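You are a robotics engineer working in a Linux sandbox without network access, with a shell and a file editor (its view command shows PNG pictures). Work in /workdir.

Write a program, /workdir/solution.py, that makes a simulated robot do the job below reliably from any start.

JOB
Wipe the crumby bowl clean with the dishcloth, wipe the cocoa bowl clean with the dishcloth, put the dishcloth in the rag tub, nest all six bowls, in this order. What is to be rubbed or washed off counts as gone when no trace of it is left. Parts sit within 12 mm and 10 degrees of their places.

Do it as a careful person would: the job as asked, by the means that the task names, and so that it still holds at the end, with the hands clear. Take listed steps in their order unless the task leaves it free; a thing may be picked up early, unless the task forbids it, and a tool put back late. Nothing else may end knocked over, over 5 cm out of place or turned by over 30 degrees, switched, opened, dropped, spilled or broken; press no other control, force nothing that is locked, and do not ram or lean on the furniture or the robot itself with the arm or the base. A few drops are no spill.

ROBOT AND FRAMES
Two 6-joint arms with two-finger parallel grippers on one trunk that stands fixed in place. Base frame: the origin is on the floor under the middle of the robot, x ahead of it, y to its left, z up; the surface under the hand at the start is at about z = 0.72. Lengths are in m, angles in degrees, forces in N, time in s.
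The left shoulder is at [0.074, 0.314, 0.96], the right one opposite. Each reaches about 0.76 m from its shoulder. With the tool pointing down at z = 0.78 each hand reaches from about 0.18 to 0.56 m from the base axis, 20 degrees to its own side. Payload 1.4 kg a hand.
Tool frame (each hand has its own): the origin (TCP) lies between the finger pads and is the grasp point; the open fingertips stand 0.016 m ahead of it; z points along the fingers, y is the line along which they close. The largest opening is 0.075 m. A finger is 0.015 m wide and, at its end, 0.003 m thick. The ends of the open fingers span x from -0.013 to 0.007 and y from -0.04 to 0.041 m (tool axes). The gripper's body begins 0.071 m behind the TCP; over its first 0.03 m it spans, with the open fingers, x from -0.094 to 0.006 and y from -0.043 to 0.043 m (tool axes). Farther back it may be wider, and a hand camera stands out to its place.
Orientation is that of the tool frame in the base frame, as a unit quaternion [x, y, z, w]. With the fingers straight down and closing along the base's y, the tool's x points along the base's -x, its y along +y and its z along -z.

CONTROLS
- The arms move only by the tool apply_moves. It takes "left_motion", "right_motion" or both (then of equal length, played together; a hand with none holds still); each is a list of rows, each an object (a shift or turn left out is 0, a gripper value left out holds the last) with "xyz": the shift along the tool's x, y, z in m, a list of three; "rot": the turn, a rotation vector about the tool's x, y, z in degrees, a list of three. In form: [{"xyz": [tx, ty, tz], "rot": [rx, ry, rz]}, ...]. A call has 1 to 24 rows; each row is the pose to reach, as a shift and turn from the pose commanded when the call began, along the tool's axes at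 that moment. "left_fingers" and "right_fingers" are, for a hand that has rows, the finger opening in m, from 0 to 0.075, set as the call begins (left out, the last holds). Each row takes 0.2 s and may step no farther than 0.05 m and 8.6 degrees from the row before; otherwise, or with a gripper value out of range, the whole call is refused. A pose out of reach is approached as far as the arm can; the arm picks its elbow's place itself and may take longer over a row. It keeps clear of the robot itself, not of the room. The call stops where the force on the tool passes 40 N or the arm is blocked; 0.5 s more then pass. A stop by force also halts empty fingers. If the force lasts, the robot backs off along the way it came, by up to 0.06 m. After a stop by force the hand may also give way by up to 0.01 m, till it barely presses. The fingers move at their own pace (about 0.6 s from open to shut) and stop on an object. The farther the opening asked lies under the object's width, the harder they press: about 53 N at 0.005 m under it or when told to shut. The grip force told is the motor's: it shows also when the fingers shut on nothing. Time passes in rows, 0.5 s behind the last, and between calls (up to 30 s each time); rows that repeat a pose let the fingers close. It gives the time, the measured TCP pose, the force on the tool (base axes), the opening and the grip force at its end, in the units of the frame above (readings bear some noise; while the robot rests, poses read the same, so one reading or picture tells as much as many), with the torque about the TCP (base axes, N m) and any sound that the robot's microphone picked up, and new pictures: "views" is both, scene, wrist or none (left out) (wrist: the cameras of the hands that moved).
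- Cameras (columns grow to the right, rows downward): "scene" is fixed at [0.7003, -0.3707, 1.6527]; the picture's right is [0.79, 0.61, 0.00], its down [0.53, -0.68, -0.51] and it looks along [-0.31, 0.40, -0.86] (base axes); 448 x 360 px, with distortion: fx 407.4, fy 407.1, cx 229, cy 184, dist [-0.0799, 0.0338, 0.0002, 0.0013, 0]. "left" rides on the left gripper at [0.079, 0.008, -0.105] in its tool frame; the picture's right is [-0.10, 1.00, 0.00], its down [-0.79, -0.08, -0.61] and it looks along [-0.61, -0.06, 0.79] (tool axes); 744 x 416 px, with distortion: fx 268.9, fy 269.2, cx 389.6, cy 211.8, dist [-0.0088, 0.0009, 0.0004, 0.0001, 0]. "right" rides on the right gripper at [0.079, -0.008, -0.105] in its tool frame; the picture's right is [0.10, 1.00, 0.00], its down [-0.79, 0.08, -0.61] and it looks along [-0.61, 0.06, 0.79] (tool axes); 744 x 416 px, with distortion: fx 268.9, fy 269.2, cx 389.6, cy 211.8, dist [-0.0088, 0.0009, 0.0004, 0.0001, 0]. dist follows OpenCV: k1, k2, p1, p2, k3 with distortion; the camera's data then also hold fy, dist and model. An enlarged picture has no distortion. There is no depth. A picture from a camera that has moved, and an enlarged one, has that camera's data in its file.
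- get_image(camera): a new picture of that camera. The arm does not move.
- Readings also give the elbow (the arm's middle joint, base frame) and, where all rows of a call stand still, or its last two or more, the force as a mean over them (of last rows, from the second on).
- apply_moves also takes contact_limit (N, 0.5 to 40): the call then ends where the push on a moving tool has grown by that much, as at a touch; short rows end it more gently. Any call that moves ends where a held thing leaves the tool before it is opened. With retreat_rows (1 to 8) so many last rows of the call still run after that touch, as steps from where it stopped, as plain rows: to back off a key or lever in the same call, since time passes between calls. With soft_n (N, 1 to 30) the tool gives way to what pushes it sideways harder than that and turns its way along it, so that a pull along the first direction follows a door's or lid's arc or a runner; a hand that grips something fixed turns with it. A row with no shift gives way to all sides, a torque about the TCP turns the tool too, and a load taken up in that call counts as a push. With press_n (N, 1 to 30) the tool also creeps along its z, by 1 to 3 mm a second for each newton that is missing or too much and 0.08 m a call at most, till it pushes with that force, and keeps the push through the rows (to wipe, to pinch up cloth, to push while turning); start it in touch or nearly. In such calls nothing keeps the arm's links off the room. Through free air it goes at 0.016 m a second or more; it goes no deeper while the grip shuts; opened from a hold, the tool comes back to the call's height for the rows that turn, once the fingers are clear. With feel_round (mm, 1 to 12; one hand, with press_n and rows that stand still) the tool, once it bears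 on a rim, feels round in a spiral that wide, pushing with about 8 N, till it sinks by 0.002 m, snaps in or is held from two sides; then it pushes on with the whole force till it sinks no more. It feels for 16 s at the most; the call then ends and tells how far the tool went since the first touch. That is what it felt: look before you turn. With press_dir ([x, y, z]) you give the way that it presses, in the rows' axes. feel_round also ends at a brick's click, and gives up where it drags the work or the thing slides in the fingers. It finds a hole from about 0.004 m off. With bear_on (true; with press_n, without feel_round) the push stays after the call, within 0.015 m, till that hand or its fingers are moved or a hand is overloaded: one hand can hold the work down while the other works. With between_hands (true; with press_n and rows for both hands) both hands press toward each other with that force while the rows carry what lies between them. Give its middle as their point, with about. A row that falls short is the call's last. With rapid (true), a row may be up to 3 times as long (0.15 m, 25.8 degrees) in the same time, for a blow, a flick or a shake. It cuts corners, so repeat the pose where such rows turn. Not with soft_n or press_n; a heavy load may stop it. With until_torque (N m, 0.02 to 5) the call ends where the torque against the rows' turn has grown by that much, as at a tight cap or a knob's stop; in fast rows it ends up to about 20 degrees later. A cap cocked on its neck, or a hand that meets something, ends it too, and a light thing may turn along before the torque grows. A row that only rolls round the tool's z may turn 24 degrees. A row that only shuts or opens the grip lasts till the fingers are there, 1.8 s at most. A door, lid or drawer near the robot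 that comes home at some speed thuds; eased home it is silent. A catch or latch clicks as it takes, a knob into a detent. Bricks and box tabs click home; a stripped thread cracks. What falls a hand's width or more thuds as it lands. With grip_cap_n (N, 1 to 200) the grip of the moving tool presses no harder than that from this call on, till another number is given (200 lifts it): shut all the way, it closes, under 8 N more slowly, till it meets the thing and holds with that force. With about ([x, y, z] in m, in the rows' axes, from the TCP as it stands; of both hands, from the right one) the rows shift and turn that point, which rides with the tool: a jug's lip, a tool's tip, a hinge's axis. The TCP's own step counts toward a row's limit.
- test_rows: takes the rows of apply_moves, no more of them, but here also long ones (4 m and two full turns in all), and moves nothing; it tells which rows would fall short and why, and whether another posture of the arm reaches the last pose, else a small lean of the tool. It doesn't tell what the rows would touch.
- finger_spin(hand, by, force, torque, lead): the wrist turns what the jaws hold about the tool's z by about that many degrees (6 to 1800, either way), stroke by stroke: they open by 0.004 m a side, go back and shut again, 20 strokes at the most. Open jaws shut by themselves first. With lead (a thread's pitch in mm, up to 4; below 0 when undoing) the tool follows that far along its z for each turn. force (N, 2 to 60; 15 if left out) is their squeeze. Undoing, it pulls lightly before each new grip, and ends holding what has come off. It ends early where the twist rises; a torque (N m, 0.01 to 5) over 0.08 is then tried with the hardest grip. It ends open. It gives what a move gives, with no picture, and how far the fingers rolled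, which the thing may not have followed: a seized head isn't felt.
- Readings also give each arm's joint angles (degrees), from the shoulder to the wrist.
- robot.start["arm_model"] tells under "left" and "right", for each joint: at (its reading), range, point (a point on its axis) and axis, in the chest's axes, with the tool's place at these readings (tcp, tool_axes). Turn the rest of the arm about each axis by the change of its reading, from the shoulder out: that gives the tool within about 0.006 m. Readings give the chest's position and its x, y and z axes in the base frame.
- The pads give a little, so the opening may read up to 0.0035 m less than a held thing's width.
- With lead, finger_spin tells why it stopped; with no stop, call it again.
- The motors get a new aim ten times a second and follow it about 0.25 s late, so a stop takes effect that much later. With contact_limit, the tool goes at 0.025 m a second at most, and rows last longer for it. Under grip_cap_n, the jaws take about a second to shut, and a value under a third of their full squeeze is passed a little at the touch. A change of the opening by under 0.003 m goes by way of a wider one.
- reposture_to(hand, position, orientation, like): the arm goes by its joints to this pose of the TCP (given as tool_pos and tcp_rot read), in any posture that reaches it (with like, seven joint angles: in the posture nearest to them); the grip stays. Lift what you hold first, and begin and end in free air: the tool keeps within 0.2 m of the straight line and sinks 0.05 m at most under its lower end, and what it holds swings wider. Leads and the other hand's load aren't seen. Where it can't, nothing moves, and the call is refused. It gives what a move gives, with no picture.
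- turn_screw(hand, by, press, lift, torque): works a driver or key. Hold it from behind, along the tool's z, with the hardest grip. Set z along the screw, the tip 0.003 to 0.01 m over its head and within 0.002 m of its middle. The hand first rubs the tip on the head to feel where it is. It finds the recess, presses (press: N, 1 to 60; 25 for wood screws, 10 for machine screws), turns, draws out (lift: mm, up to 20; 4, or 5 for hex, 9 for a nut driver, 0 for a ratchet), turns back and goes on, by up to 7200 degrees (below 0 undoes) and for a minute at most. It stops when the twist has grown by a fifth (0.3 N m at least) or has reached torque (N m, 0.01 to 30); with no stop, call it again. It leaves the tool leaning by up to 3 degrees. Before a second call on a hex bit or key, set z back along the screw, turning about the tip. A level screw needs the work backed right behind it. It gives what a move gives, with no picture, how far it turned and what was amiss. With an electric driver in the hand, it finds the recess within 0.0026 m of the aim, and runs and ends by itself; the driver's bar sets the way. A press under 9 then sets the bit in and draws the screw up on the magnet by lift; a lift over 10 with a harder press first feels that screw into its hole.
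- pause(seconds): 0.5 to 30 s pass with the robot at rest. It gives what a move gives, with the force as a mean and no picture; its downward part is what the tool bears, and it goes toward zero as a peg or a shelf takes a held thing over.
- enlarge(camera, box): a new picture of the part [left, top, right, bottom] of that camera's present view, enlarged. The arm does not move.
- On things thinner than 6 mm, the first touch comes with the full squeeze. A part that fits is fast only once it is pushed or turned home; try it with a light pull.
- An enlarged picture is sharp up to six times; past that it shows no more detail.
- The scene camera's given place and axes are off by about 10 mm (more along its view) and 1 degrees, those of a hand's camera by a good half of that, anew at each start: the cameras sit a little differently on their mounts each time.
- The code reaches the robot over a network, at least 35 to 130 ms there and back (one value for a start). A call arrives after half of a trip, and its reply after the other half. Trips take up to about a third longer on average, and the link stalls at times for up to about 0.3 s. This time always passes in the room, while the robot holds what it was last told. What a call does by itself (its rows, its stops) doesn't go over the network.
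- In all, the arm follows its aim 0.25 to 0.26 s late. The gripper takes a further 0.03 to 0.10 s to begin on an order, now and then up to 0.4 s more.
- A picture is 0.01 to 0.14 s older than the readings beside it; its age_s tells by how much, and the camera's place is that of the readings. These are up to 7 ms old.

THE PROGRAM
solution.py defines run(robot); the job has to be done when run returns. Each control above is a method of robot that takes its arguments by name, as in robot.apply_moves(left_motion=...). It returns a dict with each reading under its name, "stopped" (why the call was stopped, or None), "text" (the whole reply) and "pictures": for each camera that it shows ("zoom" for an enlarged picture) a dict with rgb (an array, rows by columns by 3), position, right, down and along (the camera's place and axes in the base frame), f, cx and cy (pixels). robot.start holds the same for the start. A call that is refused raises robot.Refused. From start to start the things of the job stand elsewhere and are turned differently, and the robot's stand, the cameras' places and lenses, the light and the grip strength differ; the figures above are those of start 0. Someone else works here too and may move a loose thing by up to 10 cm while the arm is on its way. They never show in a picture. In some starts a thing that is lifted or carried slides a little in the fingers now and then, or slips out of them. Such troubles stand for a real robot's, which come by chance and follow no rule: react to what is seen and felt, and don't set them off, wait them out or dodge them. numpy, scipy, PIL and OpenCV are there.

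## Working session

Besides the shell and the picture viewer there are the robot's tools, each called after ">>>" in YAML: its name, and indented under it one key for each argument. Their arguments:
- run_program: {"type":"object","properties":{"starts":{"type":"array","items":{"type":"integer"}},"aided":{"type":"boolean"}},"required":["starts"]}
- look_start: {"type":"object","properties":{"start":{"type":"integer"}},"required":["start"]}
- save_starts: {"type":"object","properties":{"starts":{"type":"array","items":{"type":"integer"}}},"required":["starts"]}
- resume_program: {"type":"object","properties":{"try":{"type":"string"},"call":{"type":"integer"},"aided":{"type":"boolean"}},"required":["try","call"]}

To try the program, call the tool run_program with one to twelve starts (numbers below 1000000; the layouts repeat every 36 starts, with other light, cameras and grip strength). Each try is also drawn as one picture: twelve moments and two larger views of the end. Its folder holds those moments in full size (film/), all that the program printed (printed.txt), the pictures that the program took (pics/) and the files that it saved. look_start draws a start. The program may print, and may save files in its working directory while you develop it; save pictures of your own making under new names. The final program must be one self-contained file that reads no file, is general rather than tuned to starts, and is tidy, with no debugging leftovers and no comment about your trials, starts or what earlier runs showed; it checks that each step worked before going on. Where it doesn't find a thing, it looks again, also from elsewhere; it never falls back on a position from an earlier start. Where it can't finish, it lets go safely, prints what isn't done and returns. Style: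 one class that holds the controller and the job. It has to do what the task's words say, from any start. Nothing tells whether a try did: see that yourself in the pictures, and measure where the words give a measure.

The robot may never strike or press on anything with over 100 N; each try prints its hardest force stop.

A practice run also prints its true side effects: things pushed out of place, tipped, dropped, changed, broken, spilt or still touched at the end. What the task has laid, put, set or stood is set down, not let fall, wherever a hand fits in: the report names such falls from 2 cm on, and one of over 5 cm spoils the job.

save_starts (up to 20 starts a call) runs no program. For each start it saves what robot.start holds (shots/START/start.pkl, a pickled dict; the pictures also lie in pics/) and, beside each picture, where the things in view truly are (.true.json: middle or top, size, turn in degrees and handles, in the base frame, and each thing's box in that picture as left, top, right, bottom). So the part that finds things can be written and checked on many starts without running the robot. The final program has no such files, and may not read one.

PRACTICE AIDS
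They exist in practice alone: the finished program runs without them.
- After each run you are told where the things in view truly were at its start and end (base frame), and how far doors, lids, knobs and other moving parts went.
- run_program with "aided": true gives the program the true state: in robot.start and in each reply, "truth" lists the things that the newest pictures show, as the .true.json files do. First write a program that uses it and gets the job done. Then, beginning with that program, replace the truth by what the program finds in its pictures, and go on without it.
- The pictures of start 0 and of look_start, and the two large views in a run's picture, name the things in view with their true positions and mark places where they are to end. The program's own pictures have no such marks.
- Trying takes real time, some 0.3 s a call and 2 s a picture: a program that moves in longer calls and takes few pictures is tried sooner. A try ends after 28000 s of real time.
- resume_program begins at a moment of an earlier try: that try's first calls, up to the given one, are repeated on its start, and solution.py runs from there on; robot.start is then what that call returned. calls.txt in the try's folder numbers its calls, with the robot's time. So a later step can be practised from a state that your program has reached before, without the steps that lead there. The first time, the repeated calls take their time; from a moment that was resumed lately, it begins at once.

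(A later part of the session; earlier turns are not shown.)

>>> run_program:
  starts: [256,257,258,259,260,262,263,264,265,266,267,333]
  aided: true

```text
start 256: the program ran to its end; ended at 307 s after 213 calls; force stops 0; side effects: none; picture: runs/040_start256/film.png
truly, at the start (base frame, m): dishcloth middle [0.365, -0.298, 0.725]; crumby bowl middle [0.513, 0.09, 0.75], turned -90.0 degrees; cocoa bowl middle [0.37, -0.112, 0.747], turned -90.0 degrees; rag tub top [0.612, -0.201, 0.724], turned -82.0 degrees; prep bowl middle [0.37, 0.28, 0.745], turned -90.0 degrees; prep bowl middle [0.69, 0.321, 0.743], turned 24.0 degrees; prep bowl middle [0.343, 0.469, 0.74], turned -154.0 degrees; prep bowl middle [0.329, 0.049, 0.738], turned -98.0 degrees; rag tub middle [0.612, -0.201, 0.758], turned -82.0 degrees; empty tray trolley middle [0.55, 0.92, 0.937], turned 0.0 degrees
truly, at the end (base frame, m): dishcloth middle [0.614, -0.199, 0.738]; crumby bowl middle [0.525, 0.067, 0.75], turned -65.0 degrees; cocoa bowl middle [0.522, 0.069, 0.749], turned -93.0 degrees; rag tub top [0.612, -0.201, 0.724], turned -82.0 degrees; prep bowl middle [0.523, 0.068, 0.749], turned -109.0 degrees; prep bowl middle [0.522, 0.065, 0.749], turned 16.0 degrees; prep bowl middle [0.521, 0.068, 0.749], turned 162.0 degrees; prep bowl middle [0.524, 0.065, 0.749], turned -101.0 degrees; pastry box lid flap middle [0.47, -0.591, 0.721], turned to 0.0 degrees (shut 90.0, open 0.0); pastry box left lid wing middle [0.379, -0.684, 0.721], turned to 0.0 degrees (shut 90.0, open 0.0)
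truly, parts that move: pastry box lid flap turns from 90 (shut) to 0 (open) degrees: 0 at the start, 0 to 0 on the way, 0 at the end; pastry box left lid wing turns from 90 (shut) to 0 (open) degrees: 0 at the start, 0 to 0 on the way, 0 at the end; pastry box lid turns from 90 (shut) to 0 (open) degrees: 0 at the start, 0 to 0 on the way, 0 at the end; pastry box right lid wing turns from 90 (shut) to 0 (open) degrees: 0 at the start, 0 to 0 on the way, 0 at the end
All steps are done.

start 257: the program ran to its end; ended at 257 s after 193 calls; force stops 0; side effects: none; picture: runs/040_start257/film.png
truly, at the start (base frame, m): dishcloth middle [0.315, -0.298, 0.725]; crumby bowl middle [0.463, 0.09, 0.75], turned -90.0 degrees; cocoa bowl middle [0.332, -0.11, 0.747], turned -90.0 degrees; rag tub top [0.532, -0.199, 0.724], turned -105.0 degrees; prep bowl middle [0.318, 0.326, 0.745], turned -74.0 degrees; prep bowl middle [0.515, 0.347, 0.743], turned 177.0 degrees; prep bowl middle [0.37, 0.507, 0.74], turned -101.0 degrees; prep bowl middle [0.294, 0.092, 0.738], turned -90.0 degrees; rag tub middle [0.532, -0.199, 0.758], turned -105.0 degrees
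truly, at the end (base frame, m): dishcloth middle [0.533, -0.198, 0.738]; crumby bowl middle [0.463, 0.087, 0.75], turned -89.0 degrees; cocoa bowl middle [0.464, 0.092, 0.749], turned -89.0 degrees; rag tub top [0.532, -0.199, 0.724], turned -105.0 degrees; prep bowl middle [0.465, 0.092, 0.749], turned -105.0 degrees; prep bowl middle [0.463, 0.088, 0.749], turned 178.0 degrees; prep bowl middle [0.465, 0.087, 0.749], turned -103.0 degrees; prep bowl middle [0.465, 0.082, 0.749], turned -76.0 degrees; pastry box lid flap middle [0.42, -0.591, 0.721], turned to 0.0 degrees (shut 90.0, open 0.0); rag tub middle [0.532, -0.199, 0.758], turned -105.0 degrees; pastry box left lid wing middle [0.329, -0.684, 0.721], turned to 0.0 degrees (shut 90.0, open 0.0)
truly, parts that move: pastry box lid flap turns from 90 (shut) to 0 (open) degrees: 0 at the start, 0 to 0 on the way, 0 at the end; pastry box lid turns from 90 (shut) to 0 (open) degrees: 0 at the start, 0 to 0 on the way, 0 at the end; pastry box left lid wing turns from 90 (shut) to 0 (open) degrees: 0 at the start, 0 to 0 on the way, 0 at the end; pastry box right lid wing turns from 90 (shut) to 0 (open) degrees: 0 at the start, 0 to 0 on the way, 0 at the end
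All steps are done.

start 258: the program ran to its end; ended at 285 s after 212 calls; force stops 0; side effects: none; picture: runs/040_start258/film.png
truly, at the start (base frame, m): dishcloth middle [0.365, -0.348, 0.725]; crumby bowl middle [0.513, 0.04, 0.75], turned -90.0 degrees; cocoa bowl middle [0.372, -0.183, 0.747], turned -85.0 degrees; rag tub top [0.65, -0.193, 0.724], turned -102.0 degrees; prep bowl middle [0.382, 0.239, 0.745], turned -87.0 degrees; prep bowl middle [0.651, 0.276, 0.743], turned 54.0 degrees; prep bowl middle [0.329, 0.443, 0.74], turned -16.0 degrees; prep bowl middle [0.318, -0.008, 0.738], turned -94.0 degrees; rag tub middle [0.65, -0.193, 0.758], turned -102.0 degrees
truly, at the end (base frame, m): dishcloth middle [0.65, -0.19, 0.735]; crumby bowl middle [0.506, 0.012, 0.75], turned -89.0 degrees; cocoa bowl middle [0.51, 0.016, 0.749], turned -87.0 degrees; rag tub top [0.65, -0.193, 0.724], turned -102.0 degrees; prep bowl middle [0.509, 0.015, 0.749], turned -86.0 degrees; prep bowl middle [0.506, 0.013, 0.749], turned 39.0 degrees; prep bowl middle [0.506, 0.008, 0.749], turned -82.0 degrees; prep bowl middle [0.508, 0.011, 0.749], turned -110.0 degrees
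truly, parts that move: pastry box lid flap turns from 90 (shut) to 0 (open) degrees: 0 at the start, 0 to 0 on the way, 0 at the end; pastry box left lid wing turns from 90 (shut) to 0 (open) degrees: 0 at the start, 0 to 0 on the way, 0 at the end; pastry box lid turns from 90 (shut) to 0 (open) degrees: 0 at the start, 0 to 0 on the way, 0 at the end; pastry box right lid wing turns from 90 (shut) to 0 (open) degrees: 0 at the start, 0 to 0 on the way, 0 at the end
All steps are done.

start 259: the program ran to its end; ended at 387 s after 284 calls; force stops 0; side effects: none; picture: runs/040_start259/film.png
truly, at the start (base frame, m): dishcloth middle [0.415, -0.248, 0.725]; crumby bowl middle [0.563, 0.14, 0.75], turned -90.0 degrees; cocoa bowl middle [0.415, -0.072, 0.747], turned -90.0 degrees; rag tub top [0.683, -0.105, 0.724], turned -103.0 degrees; prep bowl middle [0.398, 0.334, 0.745], turned -90.0 degrees; prep bowl middle [0.663, 0.432, 0.743], turned 167.0 degrees; prep bowl middle [0.476, 0.531, 0.74], turned 166.0 degrees; prep bowl middle [0.38, 0.087, 0.738], turned -92.0 degrees; rag tub middle [0.683, -0.105, 0.758], turned -103.0 degrees
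truly, at the end (base frame, m): dishcloth middle [0.686, -0.104, 0.737]; crumby bowl middle [0.444, 0.154, 0.75], turned -34.0 degrees; cocoa bowl middle [0.448, 0.157, 0.749], turned -92.0 degrees; rag tub top [0.683, -0.105, 0.724], turned -103.0 degrees; prep bowl middle [0.449, 0.155, 0.749], turned -108.0 degrees; prep bowl middle [0.448, 0.154, 0.749], turned 151.0 degrees; prep bowl middle [0.447, 0.156, 0.749], turned 121.0 degrees; prep bowl middle [0.45, 0.152, 0.749], turned -63.0 degrees; pastry box left lid wing middle [0.429, -0.634, 0.721], turned to 0.0 degrees (shut 90.0, open 0.0); pastry box lid flap middle [0.52, -0.541, 0.721], turned to 0.0 degrees (shut 90.0, open 0.0)
truly, parts that move: pastry box lid flap turns from 90 (shut) to 0 (open) degrees: 0 at the start, 0 to 0 on the way, 0 at the end; pastry box left lid wing turns from 90 (shut) to 0 (open) degrees: 0 at the start, 0 to 0 on the way, 0 at the end; pastry box lid turns from 90 (shut) to 0 (open) degrees: 0 at the start, 0 to 0 on the way, 0 at the end; pastry box right lid wing turns from 90 (shut) to 0 (open) degrees: 0 at the start, 0 to 0 on the way, 0 at the end
All steps are done.

start 260: the program ran to its end; ended at 429 s after 297 calls; force stops 0; side effects: none; picture: runs/040_start260/film.png
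truly, at the start (base frame, m): dishcloth middle [0.415, -0.298, 0.725]; crumby bowl middle [0.563, 0.09, 0.75], turned -90.0 degrees; cocoa bowl middle [0.416, -0.116, 0.747], turned -90.0 degrees; rag tub top [0.705, -0.187, 0.724], turned -86.0 degrees; prep bowl middle [0.466, 0.294, 0.745], turned -94.0 degrees; prep bowl middle [0.794, 0.249, 0.743], turned 47.0 degrees; prep bowl middle [0.466, 0.464, 0.74], turned 18.0 degrees; prep bowl middle [0.391, 0.064, 0.738], turned -84.0 degrees
truly, at the end (base frame, m): dishcloth middle [0.711, -0.187, 0.74]; crumby bowl middle [0.487, 0.104, 0.75], turned -81.0 degrees; cocoa bowl middle [0.488, 0.108, 0.749], turned -90.0 degrees; rag tub top [0.705, -0.187, 0.724], turned -86.0 degrees; prep bowl middle [0.489, 0.103, 0.749], turned -107.0 degrees; prep bowl middle [0.487, 0.1, 0.749], turned 51.0 degrees; prep bowl middle [0.487, 0.101, 0.749], turned -9.0 degrees; prep bowl middle [0.49, 0.103, 0.749], turned -39.0 degrees
truly, parts that move: pastry box lid flap turns from 90 (shut) to 0 (open) degrees: 0 at the start, 0 to 0 on the way, 0 at the end; pastry box left lid wing turns from 90 (shut) to 0 (open) degrees: 0 at the start, 0 to 0 on the way, 0 at the end; pastry box lid turns from 90 (shut) to 0 (open) degrees: 0 at the start, 0 to 0 on the way, 0 at the end; pastry box right lid wing turns from 90 (shut) to 0 (open) degrees: 0 at the start, 0 to 0 on the way, 0 at the end
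All steps are done.

start 262: the program ran to its end; ended at 245 s after 188 calls; force stops 0; side effects: none; picture: runs/040_start262/film.png
truly, at the start (base frame, m): dishcloth middle [0.265, -0.348, 0.725]; crumby bowl middle [0.413, 0.04, 0.75], turned -90.0 degrees; cocoa bowl middle [0.275, -0.171, 0.747], turned -91.0 degrees; rag tub top [0.488, -0.174, 0.724], turned -92.0 degrees; prep bowl middle [0.245, 0.251, 0.745], turned -91.0 degrees; prep bowl middle [0.539, 0.369, 0.743], turned -71.0 degrees; prep bowl middle [0.277, 0.472, 0.74], turned -134.0 degrees; prep bowl middle [0.207, 0.041, 0.738], turned -85.0 degrees; rag tub middle [0.488, -0.174, 0.758], turned -92.0 degrees
truly, at the end (base frame, m): dishcloth middle [0.482, -0.17, 0.736]; crumby bowl middle [0.414, 0.042, 0.75], turned -90.0 degrees; cocoa bowl middle [0.415, 0.047, 0.749], turned -149.0 degrees; rag tub top [0.488, -0.174, 0.724], turned -92.0 degrees; prep bowl middle [0.414, 0.043, 0.749], turned -79.0 degrees; prep bowl middle [0.415, 0.04, 0.749], turned -71.0 degrees; prep bowl middle [0.418, 0.039, 0.749], turned 155.0 degrees; prep bowl middle [0.415, 0.036, 0.749], turned -11.0 degrees; rag tub middle [0.488, -0.174, 0.758], turned -92.0 degrees; pastry box lid flap middle [0.37, -0.641, 0.721], turned to 0.0 degrees (shut 90.0, open 0.0)
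truly, parts that move: pastry box lid flap turns from 90 (shut) to 0 (open) degrees: 0 at the start, 0 to 0 on the way, 0 at the end; pastry box left lid wing turns from 90 (shut) to 0 (open) degrees: 0 at the start, 0 to 0 on the way, 0 at the end; pastry box lid turns from 90 (shut) to 0 (open) degrees: 0 at the start, 0 to 0 on the way, 0 at the end; pastry box right lid wing turns from 90 (shut) to 0 (open) degrees: 0 at the start, 0 to 0 on the way, 0 at the end
All steps are done.

start 263: the program ran to its end; ended at 258 s after 199 calls; force stops 0; side effects: none; picture: runs/040_start263/film.png
truly, at the start (base frame, m): dishcloth middle [0.315, -0.398, 0.725]; crumby bowl middle [0.463, -0.01, 0.75], turned -90.0 degrees; cocoa bowl middle [0.327, -0.219, 0.747], turned -92.0 degrees; rag tub top [0.569, -0.31, 0.724], turned -84.0 degrees; prep bowl middle [0.316, 0.186, 0.745], turned -94.0 degrees; prep bowl middle [0.549, 0.194, 0.743], turned -173.0 degrees; prep bowl middle [0.329, 0.375, 0.74], turned -50.0 degrees; prep bowl middle [0.288, -0.02, 0.738], turned -89.0 degrees; rag tub middle [0.569, -0.31, 0.758], turned -84.0 degrees; empty tray trolley middle [0.5, 0.82, 0.937], turned 0.0 degrees
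truly, at the end (base frame, m): dishcloth middle [0.567, -0.306, 0.736]; crumby bowl middle [0.464, -0.011, 0.75], turned -90.0 degrees; cocoa bowl middle [0.465, -0.009, 0.749], turned -91.0 degrees; rag tub top [0.569, -0.31, 0.724], turned -84.0 degrees; prep bowl middle [0.464, -0.012, 0.749], turned -161.0 degrees; prep bowl middle [0.462, -0.014, 0.749], turned -171.0 degrees; prep bowl middle [0.467, -0.013, 0.749], turned -112.0 degrees; prep bowl middle [0.463, -0.01, 0.749], turned -73.0 degrees; rag tub middle [0.569, -0.31, 0.758], turned -84.0 degrees
truly, parts that move: pastry box lid flap turns from 90 (shut) to 0 (open) degrees: 0 at the start, 0 to 0 on the way, 0 at the end; pastry box lid turns from 90 (shut) to 0 (open) degrees: 0 at the start, 0 to 0 on the way, 0 at the end; pastry box right lid wing turns from 90 (shut) to 0 (open) degrees: 0 at the start, 0 to 0 on the way, 0 at the end; pastry box left lid wing turns from 90 (shut) to 0 (open) degrees: 0 at the start, 0 to 0 on the way, 0 at the end
All steps are done.

start 264: the program ran to its end; ended at 300 s after 217 calls; force stops 0; side effects: none; picture: runs/040_start264/film.png
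truly, at the start (base frame, m): dishcloth middle [0.315, -0.298, 0.725]; crumby bowl middle [0.463, 0.09, 0.75], turned -90.0 degrees; cocoa bowl middle [0.324, -0.126, 0.747], turned -93.0 degrees; rag tub top [0.578, -0.209, 0.724], turned -112.0 degrees; prep bowl middle [0.392, 0.293, 0.745], turned -84.0 degrees; prep bowl middle [0.673, 0.264, 0.743], turned 13.0 degrees; prep bowl middle [0.383, 0.479, 0.74], turned 60.0 degrees; prep bowl middle [0.27, 0.068, 0.738], turned -103.0 degrees; empty tray trolley middle [0.5, 0.92, 0.937], turned 0.0 degrees; rag tub middle [0.578, -0.209, 0.758], turned -112.0 degrees
truly, at the end (base frame, m): dishcloth middle [0.581, -0.207, 0.735]; crumby bowl middle [0.474, 0.058, 0.75], turned -84.0 degrees; cocoa bowl middle [0.474, 0.06, 0.749], turned -123.0 degrees; rag tub top [0.578, -0.209, 0.724], turned -112.0 degrees; prep bowl middle [0.47, 0.059, 0.749], turned -102.0 degrees; prep bowl middle [0.473, 0.059, 0.749], turned 11.0 degrees; prep bowl middle [0.477, 0.058, 0.749], turned -2.0 degrees; prep bowl middle [0.475, 0.054, 0.749], turned -85.0 degrees; pastry box lid flap middle [0.42, -0.591, 0.721], turned to 0.0 degrees (shut 90.0, open 0.0); pastry box left lid wing middle [0.329, -0.684, 0.721], turned to 0.0 degrees (shut 90.0, open 0.0)
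truly, parts that move: pastry box lid flap turns from 90 (shut) to 0 (open) degrees: 0 at the start, 0 to 0 on the way, 0 at the end; pastry box left lid wing turns from 90 (shut) to 0 (open) degrees: 0 at the start, 0 to 0 on the way, 0 at the end; pastry box lid turns from 90 (shut) to 0 (open) degrees: 0 at the start, 0 to 0 on the way, 0 at the end; pastry box right lid wing turns from 90 (shut) to 0 (open) degrees: 0 at the start, 0 to 0 on the way, 0 at the end
All steps are done.

start 265: the program ran to its end; ended at 392 s after 272 calls; force stops 7, the hardest at 40 N; side effects: none; picture: runs/040_start265/film.png
truly, at the start (base frame, m): dishcloth middle [0.415, -0.398, 0.725]; crumby bowl middle [0.563, -0.01, 0.75], turned -90.0 degrees; cocoa bowl middle [0.429, -0.235, 0.747], turned -90.0 degrees; rag tub top [0.677, -0.32, 0.724], turned -65.0 degrees; prep bowl middle [0.42, 0.18, 0.745], turned -90.0 degrees; prep bowl middle [0.68, 0.344, 0.743], turned -82.0 degrees; prep bowl middle [0.453, 0.354, 0.74], turned 35.0 degrees; prep bowl middle [0.371, -0.051, 0.738], turned -94.0 degrees; rag tub middle [0.677, -0.32, 0.758], turned -65.0 degrees
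truly, at the end (base frame, m): dishcloth middle [0.675, -0.317, 0.738]; crumby bowl middle [0.564, -0.006, 0.75], turned -90.0 degrees; cocoa bowl middle [0.561, -0.004, 0.749], turned -101.0 degrees; rag tub top [0.677, -0.32, 0.724], turned -65.0 degrees; prep bowl middle [0.562, -0.008, 0.749], turned -95.0 degrees; prep bowl middle [0.559, -0.009, 0.749], turned -100.0 degrees; prep bowl middle [0.562, -0.008, 0.749], turned 5.0 degrees; prep bowl middle [0.566, -0.01, 0.749], turned -115.0 degrees
truly, parts that move: pastry box lid flap turns from 90 (shut) to 0 (open) degrees: 0 at the start, 0 to 0 on the way, 0 at the end; pastry box left lid wing turns from 90 (shut) to 0 (open) degrees: 0 at the start, 0 to 0 on the way, 0 at the end; pastry box lid turns from 90 (shut) to 0 (open) degrees: 0 at the start, 0 to 0 on the way, 0 at the end; pastry box right lid wing turns from 90 (shut) to 0 (open) degrees: 0 at the start, 0 to 0 on the way, 0 at the end
All steps are done.

start 266: the program ran to its end; ended at 290 s after 203 calls; force stops 0; side effects: none; picture: runs/040_start266/film.png
truly, at the start (base frame, m): dishcloth middle [0.315, -0.348, 0.725]; crumby bowl middle [0.463, 0.04, 0.75], turned -90.0 degrees; cocoa bowl middle [0.323, -0.174, 0.747], turned -92.0 degrees; rag tub top [0.543, -0.196, 0.724], turned -116.0 degrees; prep bowl middle [0.348, 0.246, 0.745], turned -96.0 degrees; prep bowl middle [0.637, 0.266, 0.743], turned 172.0 degrees; prep bowl middle [0.449, 0.426, 0.74], turned -24.0 degrees; prep bowl middle [0.278, 0.031, 0.738], turned -71.0 degrees; rag tub middle [0.543, -0.196, 0.758], turned -116.0 degrees
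truly, at the end (base frame, m): dishcloth middle [0.545, -0.199, 0.736]; crumby bowl middle [0.484, 0.042, 0.75], turned -89.0 degrees; cocoa bowl middle [0.482, 0.039, 0.749], turned -55.0 degrees; rag tub top [0.543, -0.196, 0.724], turned -116.0 degrees; prep bowl middle [0.482, 0.04, 0.749], turned -93.0 degrees; prep bowl middle [0.482, 0.041, 0.749], turned 145.0 degrees; prep bowl middle [0.483, 0.046, 0.749], turned -62.0 degrees; prep bowl middle [0.482, 0.042, 0.749], turned -52.0 degrees; rag tub middle [0.543, -0.196, 0.758], turned -116.0 degrees; pastry box lid flap middle [0.42, -0.641, 0.721], turned to 0.0 degrees (shut 90.0, open 0.0)
truly, parts that move: pastry box lid flap turns from 90 (shut) to 0 (open) degrees: 0 at the start, 0 to 0 on the way, 0 at the end; pastry box left lid wing turns from 90 (shut) to 0 (open) degrees: 0 at the start, 0 to 0 on the way, 0 at the end; pastry box lid turns from 90 (shut) to 0 (open) degrees: 0 at the start, 0 to 0 on the way, 0 at the end; pastry box right lid wing turns from 90 (shut) to 0 (open) degrees: 0 at the start, 0 to 0 on the way, 0 at the end
All steps are done.

start 267: the program ran to its end; ended at 264 s after 202 calls; force stops 0; side effects: none; picture: runs/040_start267/film.png
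truly, at the start (base frame, m): dishcloth middle [0.265, -0.298, 0.725]; crumby bowl middle [0.413, 0.09, 0.75], turned -90.0 degrees; cocoa bowl middle [0.264, -0.125, 0.747], turned -93.0 degrees; rag tub top [0.513, -0.143, 0.724], turned -67.0 degrees; prep bowl middle [0.316, 0.339, 0.745], turned -90.0 degrees; prep bowl middle [0.511, 0.351, 0.743], turned 100.0 degrees; prep bowl middle [0.305, 0.496, 0.74], turned -177.0 degrees; prep bowl middle [0.228, 0.092, 0.738], turned -75.0 degrees; rag tub middle [0.513, -0.143, 0.758], turned -67.0 degrees; empty tray trolley middle [0.45, 0.92, 0.937], turned 0.0 degrees
truly, at the end (base frame, m): dishcloth middle [0.513, -0.141, 0.734]; crumby bowl middle [0.454, 0.086, 0.75], turned -81.0 degrees; cocoa bowl middle [0.453, 0.088, 0.749], turned -81.0 degrees; rag tub top [0.513, -0.143, 0.724], turned -67.0 degrees; prep bowl middle [0.455, 0.086, 0.749], turned -165.0 degrees; prep bowl middle [0.457, 0.083, 0.749], turned 104.0 degrees; prep bowl middle [0.459, 0.087, 0.749], turned 128.0 degrees; prep bowl middle [0.457, 0.083, 0.749], turned 32.0 degrees; pastry box lid flap middle [0.37, -0.591, 0.721], turned to 0.0 degrees (shut 90.0, open 0.0); pastry box left lid wing middle [0.279, -0.684, 0.721], turned to 0.0 degrees (shut 90.0, open 0.0); rag tub middle [0.513, -0.143, 0.758], turned -67.0 degrees; pastry box lid middle [0.37, -0.686, 0.721], turned to 0.0 degrees (shut 90.0, open 0.0)
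truly, parts that move: pastry box lid flap turns from 90 (shut) to 0 (open) degrees: 0 at the start, 0 to 0 on the way, 0 at the end; pastry box left lid wing turns from 90 (shut) to 0 (open) degrees: 0 at the start, 0 to 0 on the way, 0 at the end; pastry box lid turns from 90 (shut) to 0 (open) degrees: 0 at the start, 0 to 0 on the way, 0 at the end; pastry box right lid wing turns from 90 (shut) to 0 (open) degrees: 0 at the start, 0 to 0 on the way, 0 at the end
All steps are done.

start 333: the program ran to its end; ended at 308 s after 215 calls; force stops 0; side effects: none; picture: runs/040_start333/film.png
truly, at the start (base frame, m): dishcloth middle [0.415, -0.398, 0.725]; crumby bowl middle [0.563, -0.01, 0.75], turned -90.0 degrees; cocoa bowl middle [0.429, -0.219, 0.747], turned -91.0 degrees; rag tub top [0.71, -0.314, 0.724], turned -85.0 degrees; prep bowl middle [0.419, 0.203, 0.745], turned -100.0 degrees; prep bowl middle [0.652, 0.218, 0.743], turned 5.0 degrees; prep bowl middle [0.478, 0.397, 0.74], turned 115.0 degrees; prep bowl middle [0.372, 0.021, 0.738], turned -85.0 degrees
truly, at the end (base frame, m): dishcloth middle [0.717, -0.314, 0.737]; crumby bowl middle [0.562, -0.01, 0.75], turned -90.0 degrees; cocoa bowl middle [0.561, -0.008, 0.749], turned -94.0 degrees; rag tub top [0.71, -0.314, 0.724], turned -85.0 degrees; prep bowl middle [0.563, -0.008, 0.749], turned -108.0 degrees; prep bowl middle [0.562, -0.012, 0.749], turned 7.0 degrees; prep bowl middle [0.566, -0.014, 0.749], turned 63.0 degrees; prep bowl middle [0.567, -0.01, 0.749], turned -88.0 degrees
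truly, parts that move: pastry box lid flap turns from 90 (shut) to 0 (open) degrees: 0 at the start, 0 to 0 on the way, 0 at the end; pastry box left lid wing turns from 90 (shut) to 0 (open) degrees: 0 at the start, 0 to 0 on the way, 0 at the end; pastry box lid turns from 90 (shut) to 0 (open) degrees: 0 at the start, 0 to 0 on the way, 0 at the end; pastry box right lid wing turns from 90 (shut) to 0 (open) degrees: 0 at the start, 0 to 0 on the way, 0 at the end
All steps are done.
```

```bash
cd /workdir; ls; grep -B6 '!!' runs/040_start265/dbg.txt | cut -c1-220 | head -120
```

```text
__pycache__
dev
pics
runs
shots
solution.py
src
src_v1
src_v10
src_v11
src_v12
src_v2
src_v3
src_v4
src_v5
src_v6
src_v7
src_v8
src_v9
start0
21-29 t51 pick_cloth right -> None 
29-29 t51 wipe_stance right crumby bowl -> (-1.292, 0.244) 
29-30 t54 move right -> True err[1.4, -2.3, 7.8] z0.8583 w0.0054 
31-31 t54 sight crumby bowl -> fit[569.9, 1.5, 793.4] tilt[-4.6, 4.0] s0.88 v0.55 err[6.9, 11.5, 15.9] E11,-4.2,3.7
31-32 t55 move right -> True err[1.3, 0.7, -6.8] z0.7987 w0.0054 
33-33 t55 sight crumby bowl -> fit[579.6, 7.0, 801.7] tilt[-3.8, 5.4] s0.65 v0.52 err[16.6, 17.0, 24.2] E17,-4.0,4.4
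34 !! stopped in row 2 (right hand): the force on the tool passed its limit at 40 N (the readings are from after the stop); the commanded pose is now the measured one
33-34 t57 move right -> False err[-0.8, 2.4, 7.1] z0.7723 w0.0054 
34-35 t58 press right 5 -> True [0.5743, 0.0068, 0.7603] F[8.3, 4.4, -1.0] w0.005 
36 !! stopped in row 2 (right hand): the force on the tool passed its limit at 40 N (the readings are from after the stop); the commanded pose is now the measured one
35-36 t59 press right 5 -> False [0.5751, 0.0088, 0.7645] F[7.8, 3.5, 0.3] w0.005 
37 !! stopped in row 3 (right hand): the force on the tool passed its limit at 40 N (the readings are from after the stop); the commanded pose is now the measured one
36-37 t60 move right -> False err[-39.2, -18.8, -94.2] z0.7563 w0.005 
38 !! stopped in row 4 (right hand): the force on the tool passed its limit at 40 N (the readings are from after the stop); the commanded pose is now the measured one
37-38 t62 move right -> False err[-42.2, -21.2, -81.5] z0.769 w0.005 
39 !! stopped in row 3 (right hand): the force on the tool passed its limit at 40 N (the readings are from after the stop); the commanded pose is now the measured one
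38-39 t62 move right -> False err[-42.4, -20.8, -89.2] z0.7613 w0.005 
31-39 t62 rub right crumby bowl -> False 
39-39 t62 wipe_stance right crumby bowl -> (-1.037, 0.349) 
40 !! stopped in row 4 (right hand): the force on the tool passed its limit at 40 N (the readings are from after the stop); the commanded pose is now the measured one
39-40 t64 move right -> False err[-22.1, -12.7, -41.7] z0.8083 w0.005 
40-41 t65 move right -> True err[-4.6, -2.7, -11.0] z0.817 w0.005 
42 !! stopped in row 2 (right hand): the force on the tool passed its limit at 40 N (the readings are from after the stop); the commanded pose is now the measured one
```

```bash
cd /workdir; wc -l src/*
```

```text
  195 src/1_geo.py
  406 src/2_vis.py
 1171 src/3_job.py
 1772 total
```

```bash
cd /workdir; cat runs/040_start265/dbg.txt | cut -c1-200 | head -100
```

```text
0-1 t3 move left -> True err[-1.1, -2.2, 0.7] z0.9807 w0.0751 
1-2 t4 move right -> True err[-2.1, 0.0, 0.4] z0.9804 w0.075 
3-4 t6 move right -> True err[6.5, -0.7, -3.0] z0.977 w0.075 
5-5 t6 calibrate right -> None [75.411, -6.198, -105.294]
5-6 t11 move right -> True err[-5.2, -1.3, 4.8] z0.9848 w0.075 
6-7 t12 move left -> True err[2.4, 3.1, -2.3] z0.9777 w0.0751 
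8-9 t14 move left -> True err[0.1, -1.9, 3.2] z0.9832 w0.0751 
10-10 t14 calibrate left -> None [80.027, 4.337, -105.467]
10-11 t20 move left -> True err[-1.3, -1.2, 0.6] z1.0006 w0.0751 
12-13 t22 move left -> True err[1.4, 1.8, -1.0] z0.979 w0.0751 
14-15 t28 move left -> True err[-0.3, -1.9, 0.4] z0.9804 w0.0751 
15-16 t31 move right -> True err[1.8, -2.5, 1.7] z1.0017 w0.075 
17-18 t33 move right -> True err[0.7, -1.2, -1.8] z0.9782 w0.075 
0-19 t33 survey -> True sma[2, -1] lar[-6, -2] dis[1, -4] coc[1, -9] tin[12, -6] rag[-2, 3] cru[1, 0] med[-3, -4]
19-20 t38 move right -> True err[3.7, 1.7, 4.6] z0.9611 w0.075 
21-21 t38 sight crumby bowl -> fit[553.3, -3.9, 785.9] tilt[-6.1, 4.7] s0.69 v0.90 err[-9.7, 6.1, 8.4] E6,-3.6,4.3
21-21 t38 sight cocoa bowl -> None  E6,-3.6,4.3
21-21 t38 sight large prep bowl -> None  E6,-3.6,4.3
21-21 t38 sight tiny prep bowl -> fit[365.7, -35.2, 764.6] tilt[-4.3, 2.3] s0.98 v1.00 err[-5.3, 15.8, 10.6] E8,-3.9,3.5
19-21 t38 look_round crumby bowl -> None 
21-21 t38 wipe_stance right crumby bowl -> (-1.292, 0.244) 
19-21 t38 bring_within_reach crumby bowl -> None 
21-21 t38 wipe_stance right cocoa bowl -> (-1.421, 0.000) 
21-21 t38 bring_within_reach cocoa bowl -> None 
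21-22 t41 move right -> True err[-5.3, -3.8, -1.3] z0.8901 w0.0599 
23-23 t41 sight cocoa bowl -> None  E8,-3.9,3.5
23-23 t41 sight rag tub -> None  E8,-3.9,3.5
23-23 t41 sight_cloth -> cloth[ 0.417 -0.422] a0.0115 w0.97 
23-24 t43 move right -> True err[1.4, 0.9, -1.1] z0.8389 w0.0599 
25-25 t43 sight cocoa bowl -> None  E8,-3.9,3.5
25-25 t43 sight rag tub -> None  E8,-3.9,3.5
25-25 t43 sight_cloth -> cloth[ 0.419 -0.422] a0.0111 w0.95 
25-26 t44 move right -> True err[5.1, -0.8, 3.9] z0.764 w0.0599 
26-27 t47 press right 7 -> True [0.4219, -0.423, 0.7394] F[-2.2, 1.2, 7.9] w0.0599 
27-28 t49 press right 5 -> True [0.4227, -0.421, 0.7401] F[-1.9, 0.9, 8.6] w0.0064 
28-29 t51 move right -> True err[-4.9, 2.0, -10.2] z0.8598 w0.0054 
21-29 t51 pick_cloth right -> None 
29-29 t51 wipe_stance right crumby bowl -> (-1.292, 0.244) 
29-30 t54 move right -> True err[1.4, -2.3, 7.8] z0.8583 w0.0054 
31-31 t54 sight crumby bowl -> fit[569.9, 1.5, 793.4] tilt[-4.6, 4.0] s0.88 v0.55 err[6.9, 11.5, 15.9] E11,-4.2,3.7
31-32 t55 move right -> True err[1.3, 0.7, -6.8] z0.7987 w0.0054 
33-33 t55 sight crumby bowl -> fit[579.6, 7.0, 801.7] tilt[-3.8, 5.4] s0.65 v0.52 err[16.6, 17.0, 24.2] E17,-4.0,4.4
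34 !! stopped in row 2 (right hand): the force on the tool passed its limit at 40 N (the readings are from after the stop); the commanded pose is now the measured one
33-34 t57 move right -> False err[-0.8, 2.4, 7.1] z0.7723 w0.0054 
34-35 t58 press right 5 -> True [0.5743, 0.0068, 0.7603] F[8.3, 4.4, -1.0] w0.005 
36 !! stopped in row 2 (right hand): the force on the tool passed its limit at 40 N (the readings are from after the stop); the commanded pose is now the measured one
35-36 t59 press right 5 -> False [0.5751, 0.0088, 0.7645] F[7.8, 3.5, 0.3] w0.005 
37 !! stopped in row 3 (right hand): the force on the tool passed its limit at 40 N (the readings are from after the stop); the commanded pose is now the measured one
36-37 t60 move right -> False err[-39.2, -18.8, -94.2] z0.7563 w0.005 
38 !! stopped in row 4 (right hand): the force on the tool passed its limit at 40 N (the readings are from after the stop); the commanded pose is now the measured one
37-38 t62 move right -> False err[-42.2, -21.2, -81.5] z0.769 w0.005 
39 !! stopped in row 3 (right hand): the force on the tool passed its limit at 40 N (the readings are from after the stop); the commanded pose is now the measured one
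38-39 t62 move right -> False err[-42.4, -20.8, -89.2] z0.7613 w0.005 
31-39 t62 rub right crumby bowl -> False 
39-39 t62 wipe_stance right crumby bowl -> (-1.037, 0.349) 
40 !! stopped in row 4 (right hand): the force on the tool passed its limit at 40 N (the readings are from after the stop); the commanded pose is now the measured one
39-40 t64 move right -> False err[-22.1, -12.7, -41.7] z0.8083 w0.005 
40-41 t65 move right -> True err[-4.6, -2.7, -11.0] z0.817 w0.005 
42 !! stopped in row 2 (right hand): the force on the tool passed its limit at 40 N (the readings are from after the stop); the commanded pose is now the measured one
41-42 t66 move right -> False err[-24.6, -15.7, -37.0] z0.813 w0.005 
42-43 t66 move right -> True err[-1.0, -1.4, 7.0] z0.8398 w0.005 
43-45 t72 move right -> True err[2.2, -2.5, 8.9] z0.8589 w0.0048 
46-46 t72 sight crumby bowl -> fit[583.0, 9.1, 802.4] tilt[-1.0, 6.1] s0.39 v0.49 err[20.0, 19.1, 24.9] E17,-4.0,4.4
46-47 t74 move right -> True err[-6.1, -2.6, -14.4] z0.7906 w0.0048 
48-48 t74 sight crumby bowl -> fit[564.8, 3.6, 788.7] tilt[-3.9, 2.8] s0.75 v0.51 err[1.8, 13.6, 11.2] E15,-4.0,3.7
48-49 t75 move right -> True err[-2.9, -1.3, -10.6] z0.7521 w0.0047 
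49-50 t76 press right 5 -> True [0.5664, 0.0048, 0.7584] F[5.6, 2.7, 2.7] w0.0048 
50-51 t82 press right 5 -> True [0.5743, 0.025, 0.756] F[-7.7, -1.6, 7.4] w0.0047 
51-52 t87 press right 5 -> True [0.5659, -0.0169, 0.7531] F[-6.3, -4.6, 7.4] w0.0047 
52-53 t88 move right -> True err[-13.9, 0.9, -22.2] z0.8278 w0.0047 
53-54 t89 move right -> True err[-7.0, -0.4, -23.4] z0.8266 w0.0047 
54-55 t90 move right -> True err[0.0, -1.6, -0.8] z0.8492 w0.0047 
46-55 t90 rub right crumby bowl -> True 
55-56 t92 move right -> True err[-2.0, 0.2, 13.1] z0.9073 w0.0046 
57-57 t92 sight crumby bowl -> fit[562.9, -0.1, 799.8] tilt[-3.4, 3.9] s0.90 v0.38 err[-0.1, 9.9, 22.3] E15,-4.0,3.7
55-58 t92 traces_in crumby bowl 0 -> ([], True) 
21-58 t92 wipe crumby bowl -> True 
58-58 t92 wipe_stance right cocoa bowl -> (-1.421, 0.000) 
58-59 t95 move right -> True err[5.4, 4.5, 0.7] z0.8517 w0.0046 
60-60 t95 sight cocoa bowl -> fit[430.6, -236.3, 774.8] tilt[-1.4, 4.2] s0.91 v0.61 err[1.6, -1.3, 2.8] E10,-3.0,3.9
60-61 t96 move right -> True err[-3.2, 1.2, -1.4] z0.8046 w0.0046 
62-62 t96 sight cocoa bowl -> fit[429.1, -233.1, 773.7] tilt[-1.1, 4.1] s0.84 v0.57 err[0.1, 1.9, 1.7] E7,-2.2,4.0
62-63 t97 move right -> True err[-0.1, -0.5, 1.2] z0.7569 w0.0046 
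63-64 t99 press right 5 -> True [0.4283, -0.2333, 0.7482] F[-0.3, -1.1, 3.8] w0.0046 
64-65 t104 press right 5 -> True [0.4408, -0.2236, 0.7469] F[-5.0, 0.3, 8.2] w0.0046 
65-66 t110 press right 5 -> True [0.4231, -0.2425, 0.7448] F[-3.3, -1.3, 8.2] w0.0046 
66-67 t111 move right -> True err[-4.4, 3.8, -6.9] z0.8441 w0.0046 
60-67 t111 rub right cocoa bowl -> True 
67-68 t113 move right -> True err[-5.1, 0.6, -4.1] z0.9026 w0.0045 
69-69 t113 sight cocoa bowl -> fit[434.5, -240.6, 785.5] tilt[-3.6, 2.5] s0.95 v0.44 err[5.5, -5.6, 13.5] E7,-2.2,4.0
67-70 t113 traces_in cocoa bowl 0 -> ([], True) 
58-70 t113 wipe cocoa bowl -> True 
70-71 t117 move right -> True err[4.0, -3.4, 5.2] z0.8738 w0.0046 
72-72 t117 sight rag tub -> None  E7,-2.2,4.0
72-73 t119 move right -> True err[0.8, -1.4, -1.0] z0.9097 w0.0046 
74-74 t119 sight rag tub -> fit[669.9, -335.0, 799.7] tilt[-0.2, 1.1] s1.01 v1.00 err[-7.1, -15.0, 6.2] E5,-1.4,2.9
72-74 t119 relocate right rag tub -> None perch[0.0, 0.0, 0.0] at[0.67, -0.335, 0.0] TRUE[0.677, -0.32, 0.758] t0 
74-75 t122 move right -> True err[-1.5, -1.7, -3.5] z0.8651 w0.0046 
76-76 t122 sight rag tub -> fit[684.5, -321.9, 815.3] tilt[-1.1, 4.9] s0.91 v0.66 err[7.5, -1.9, 21.8] E10,-1.3,3.7
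76-77 t126 move right -> True err[-1.5, -1.6, 0.5] z0.8681 w0.0046 
```

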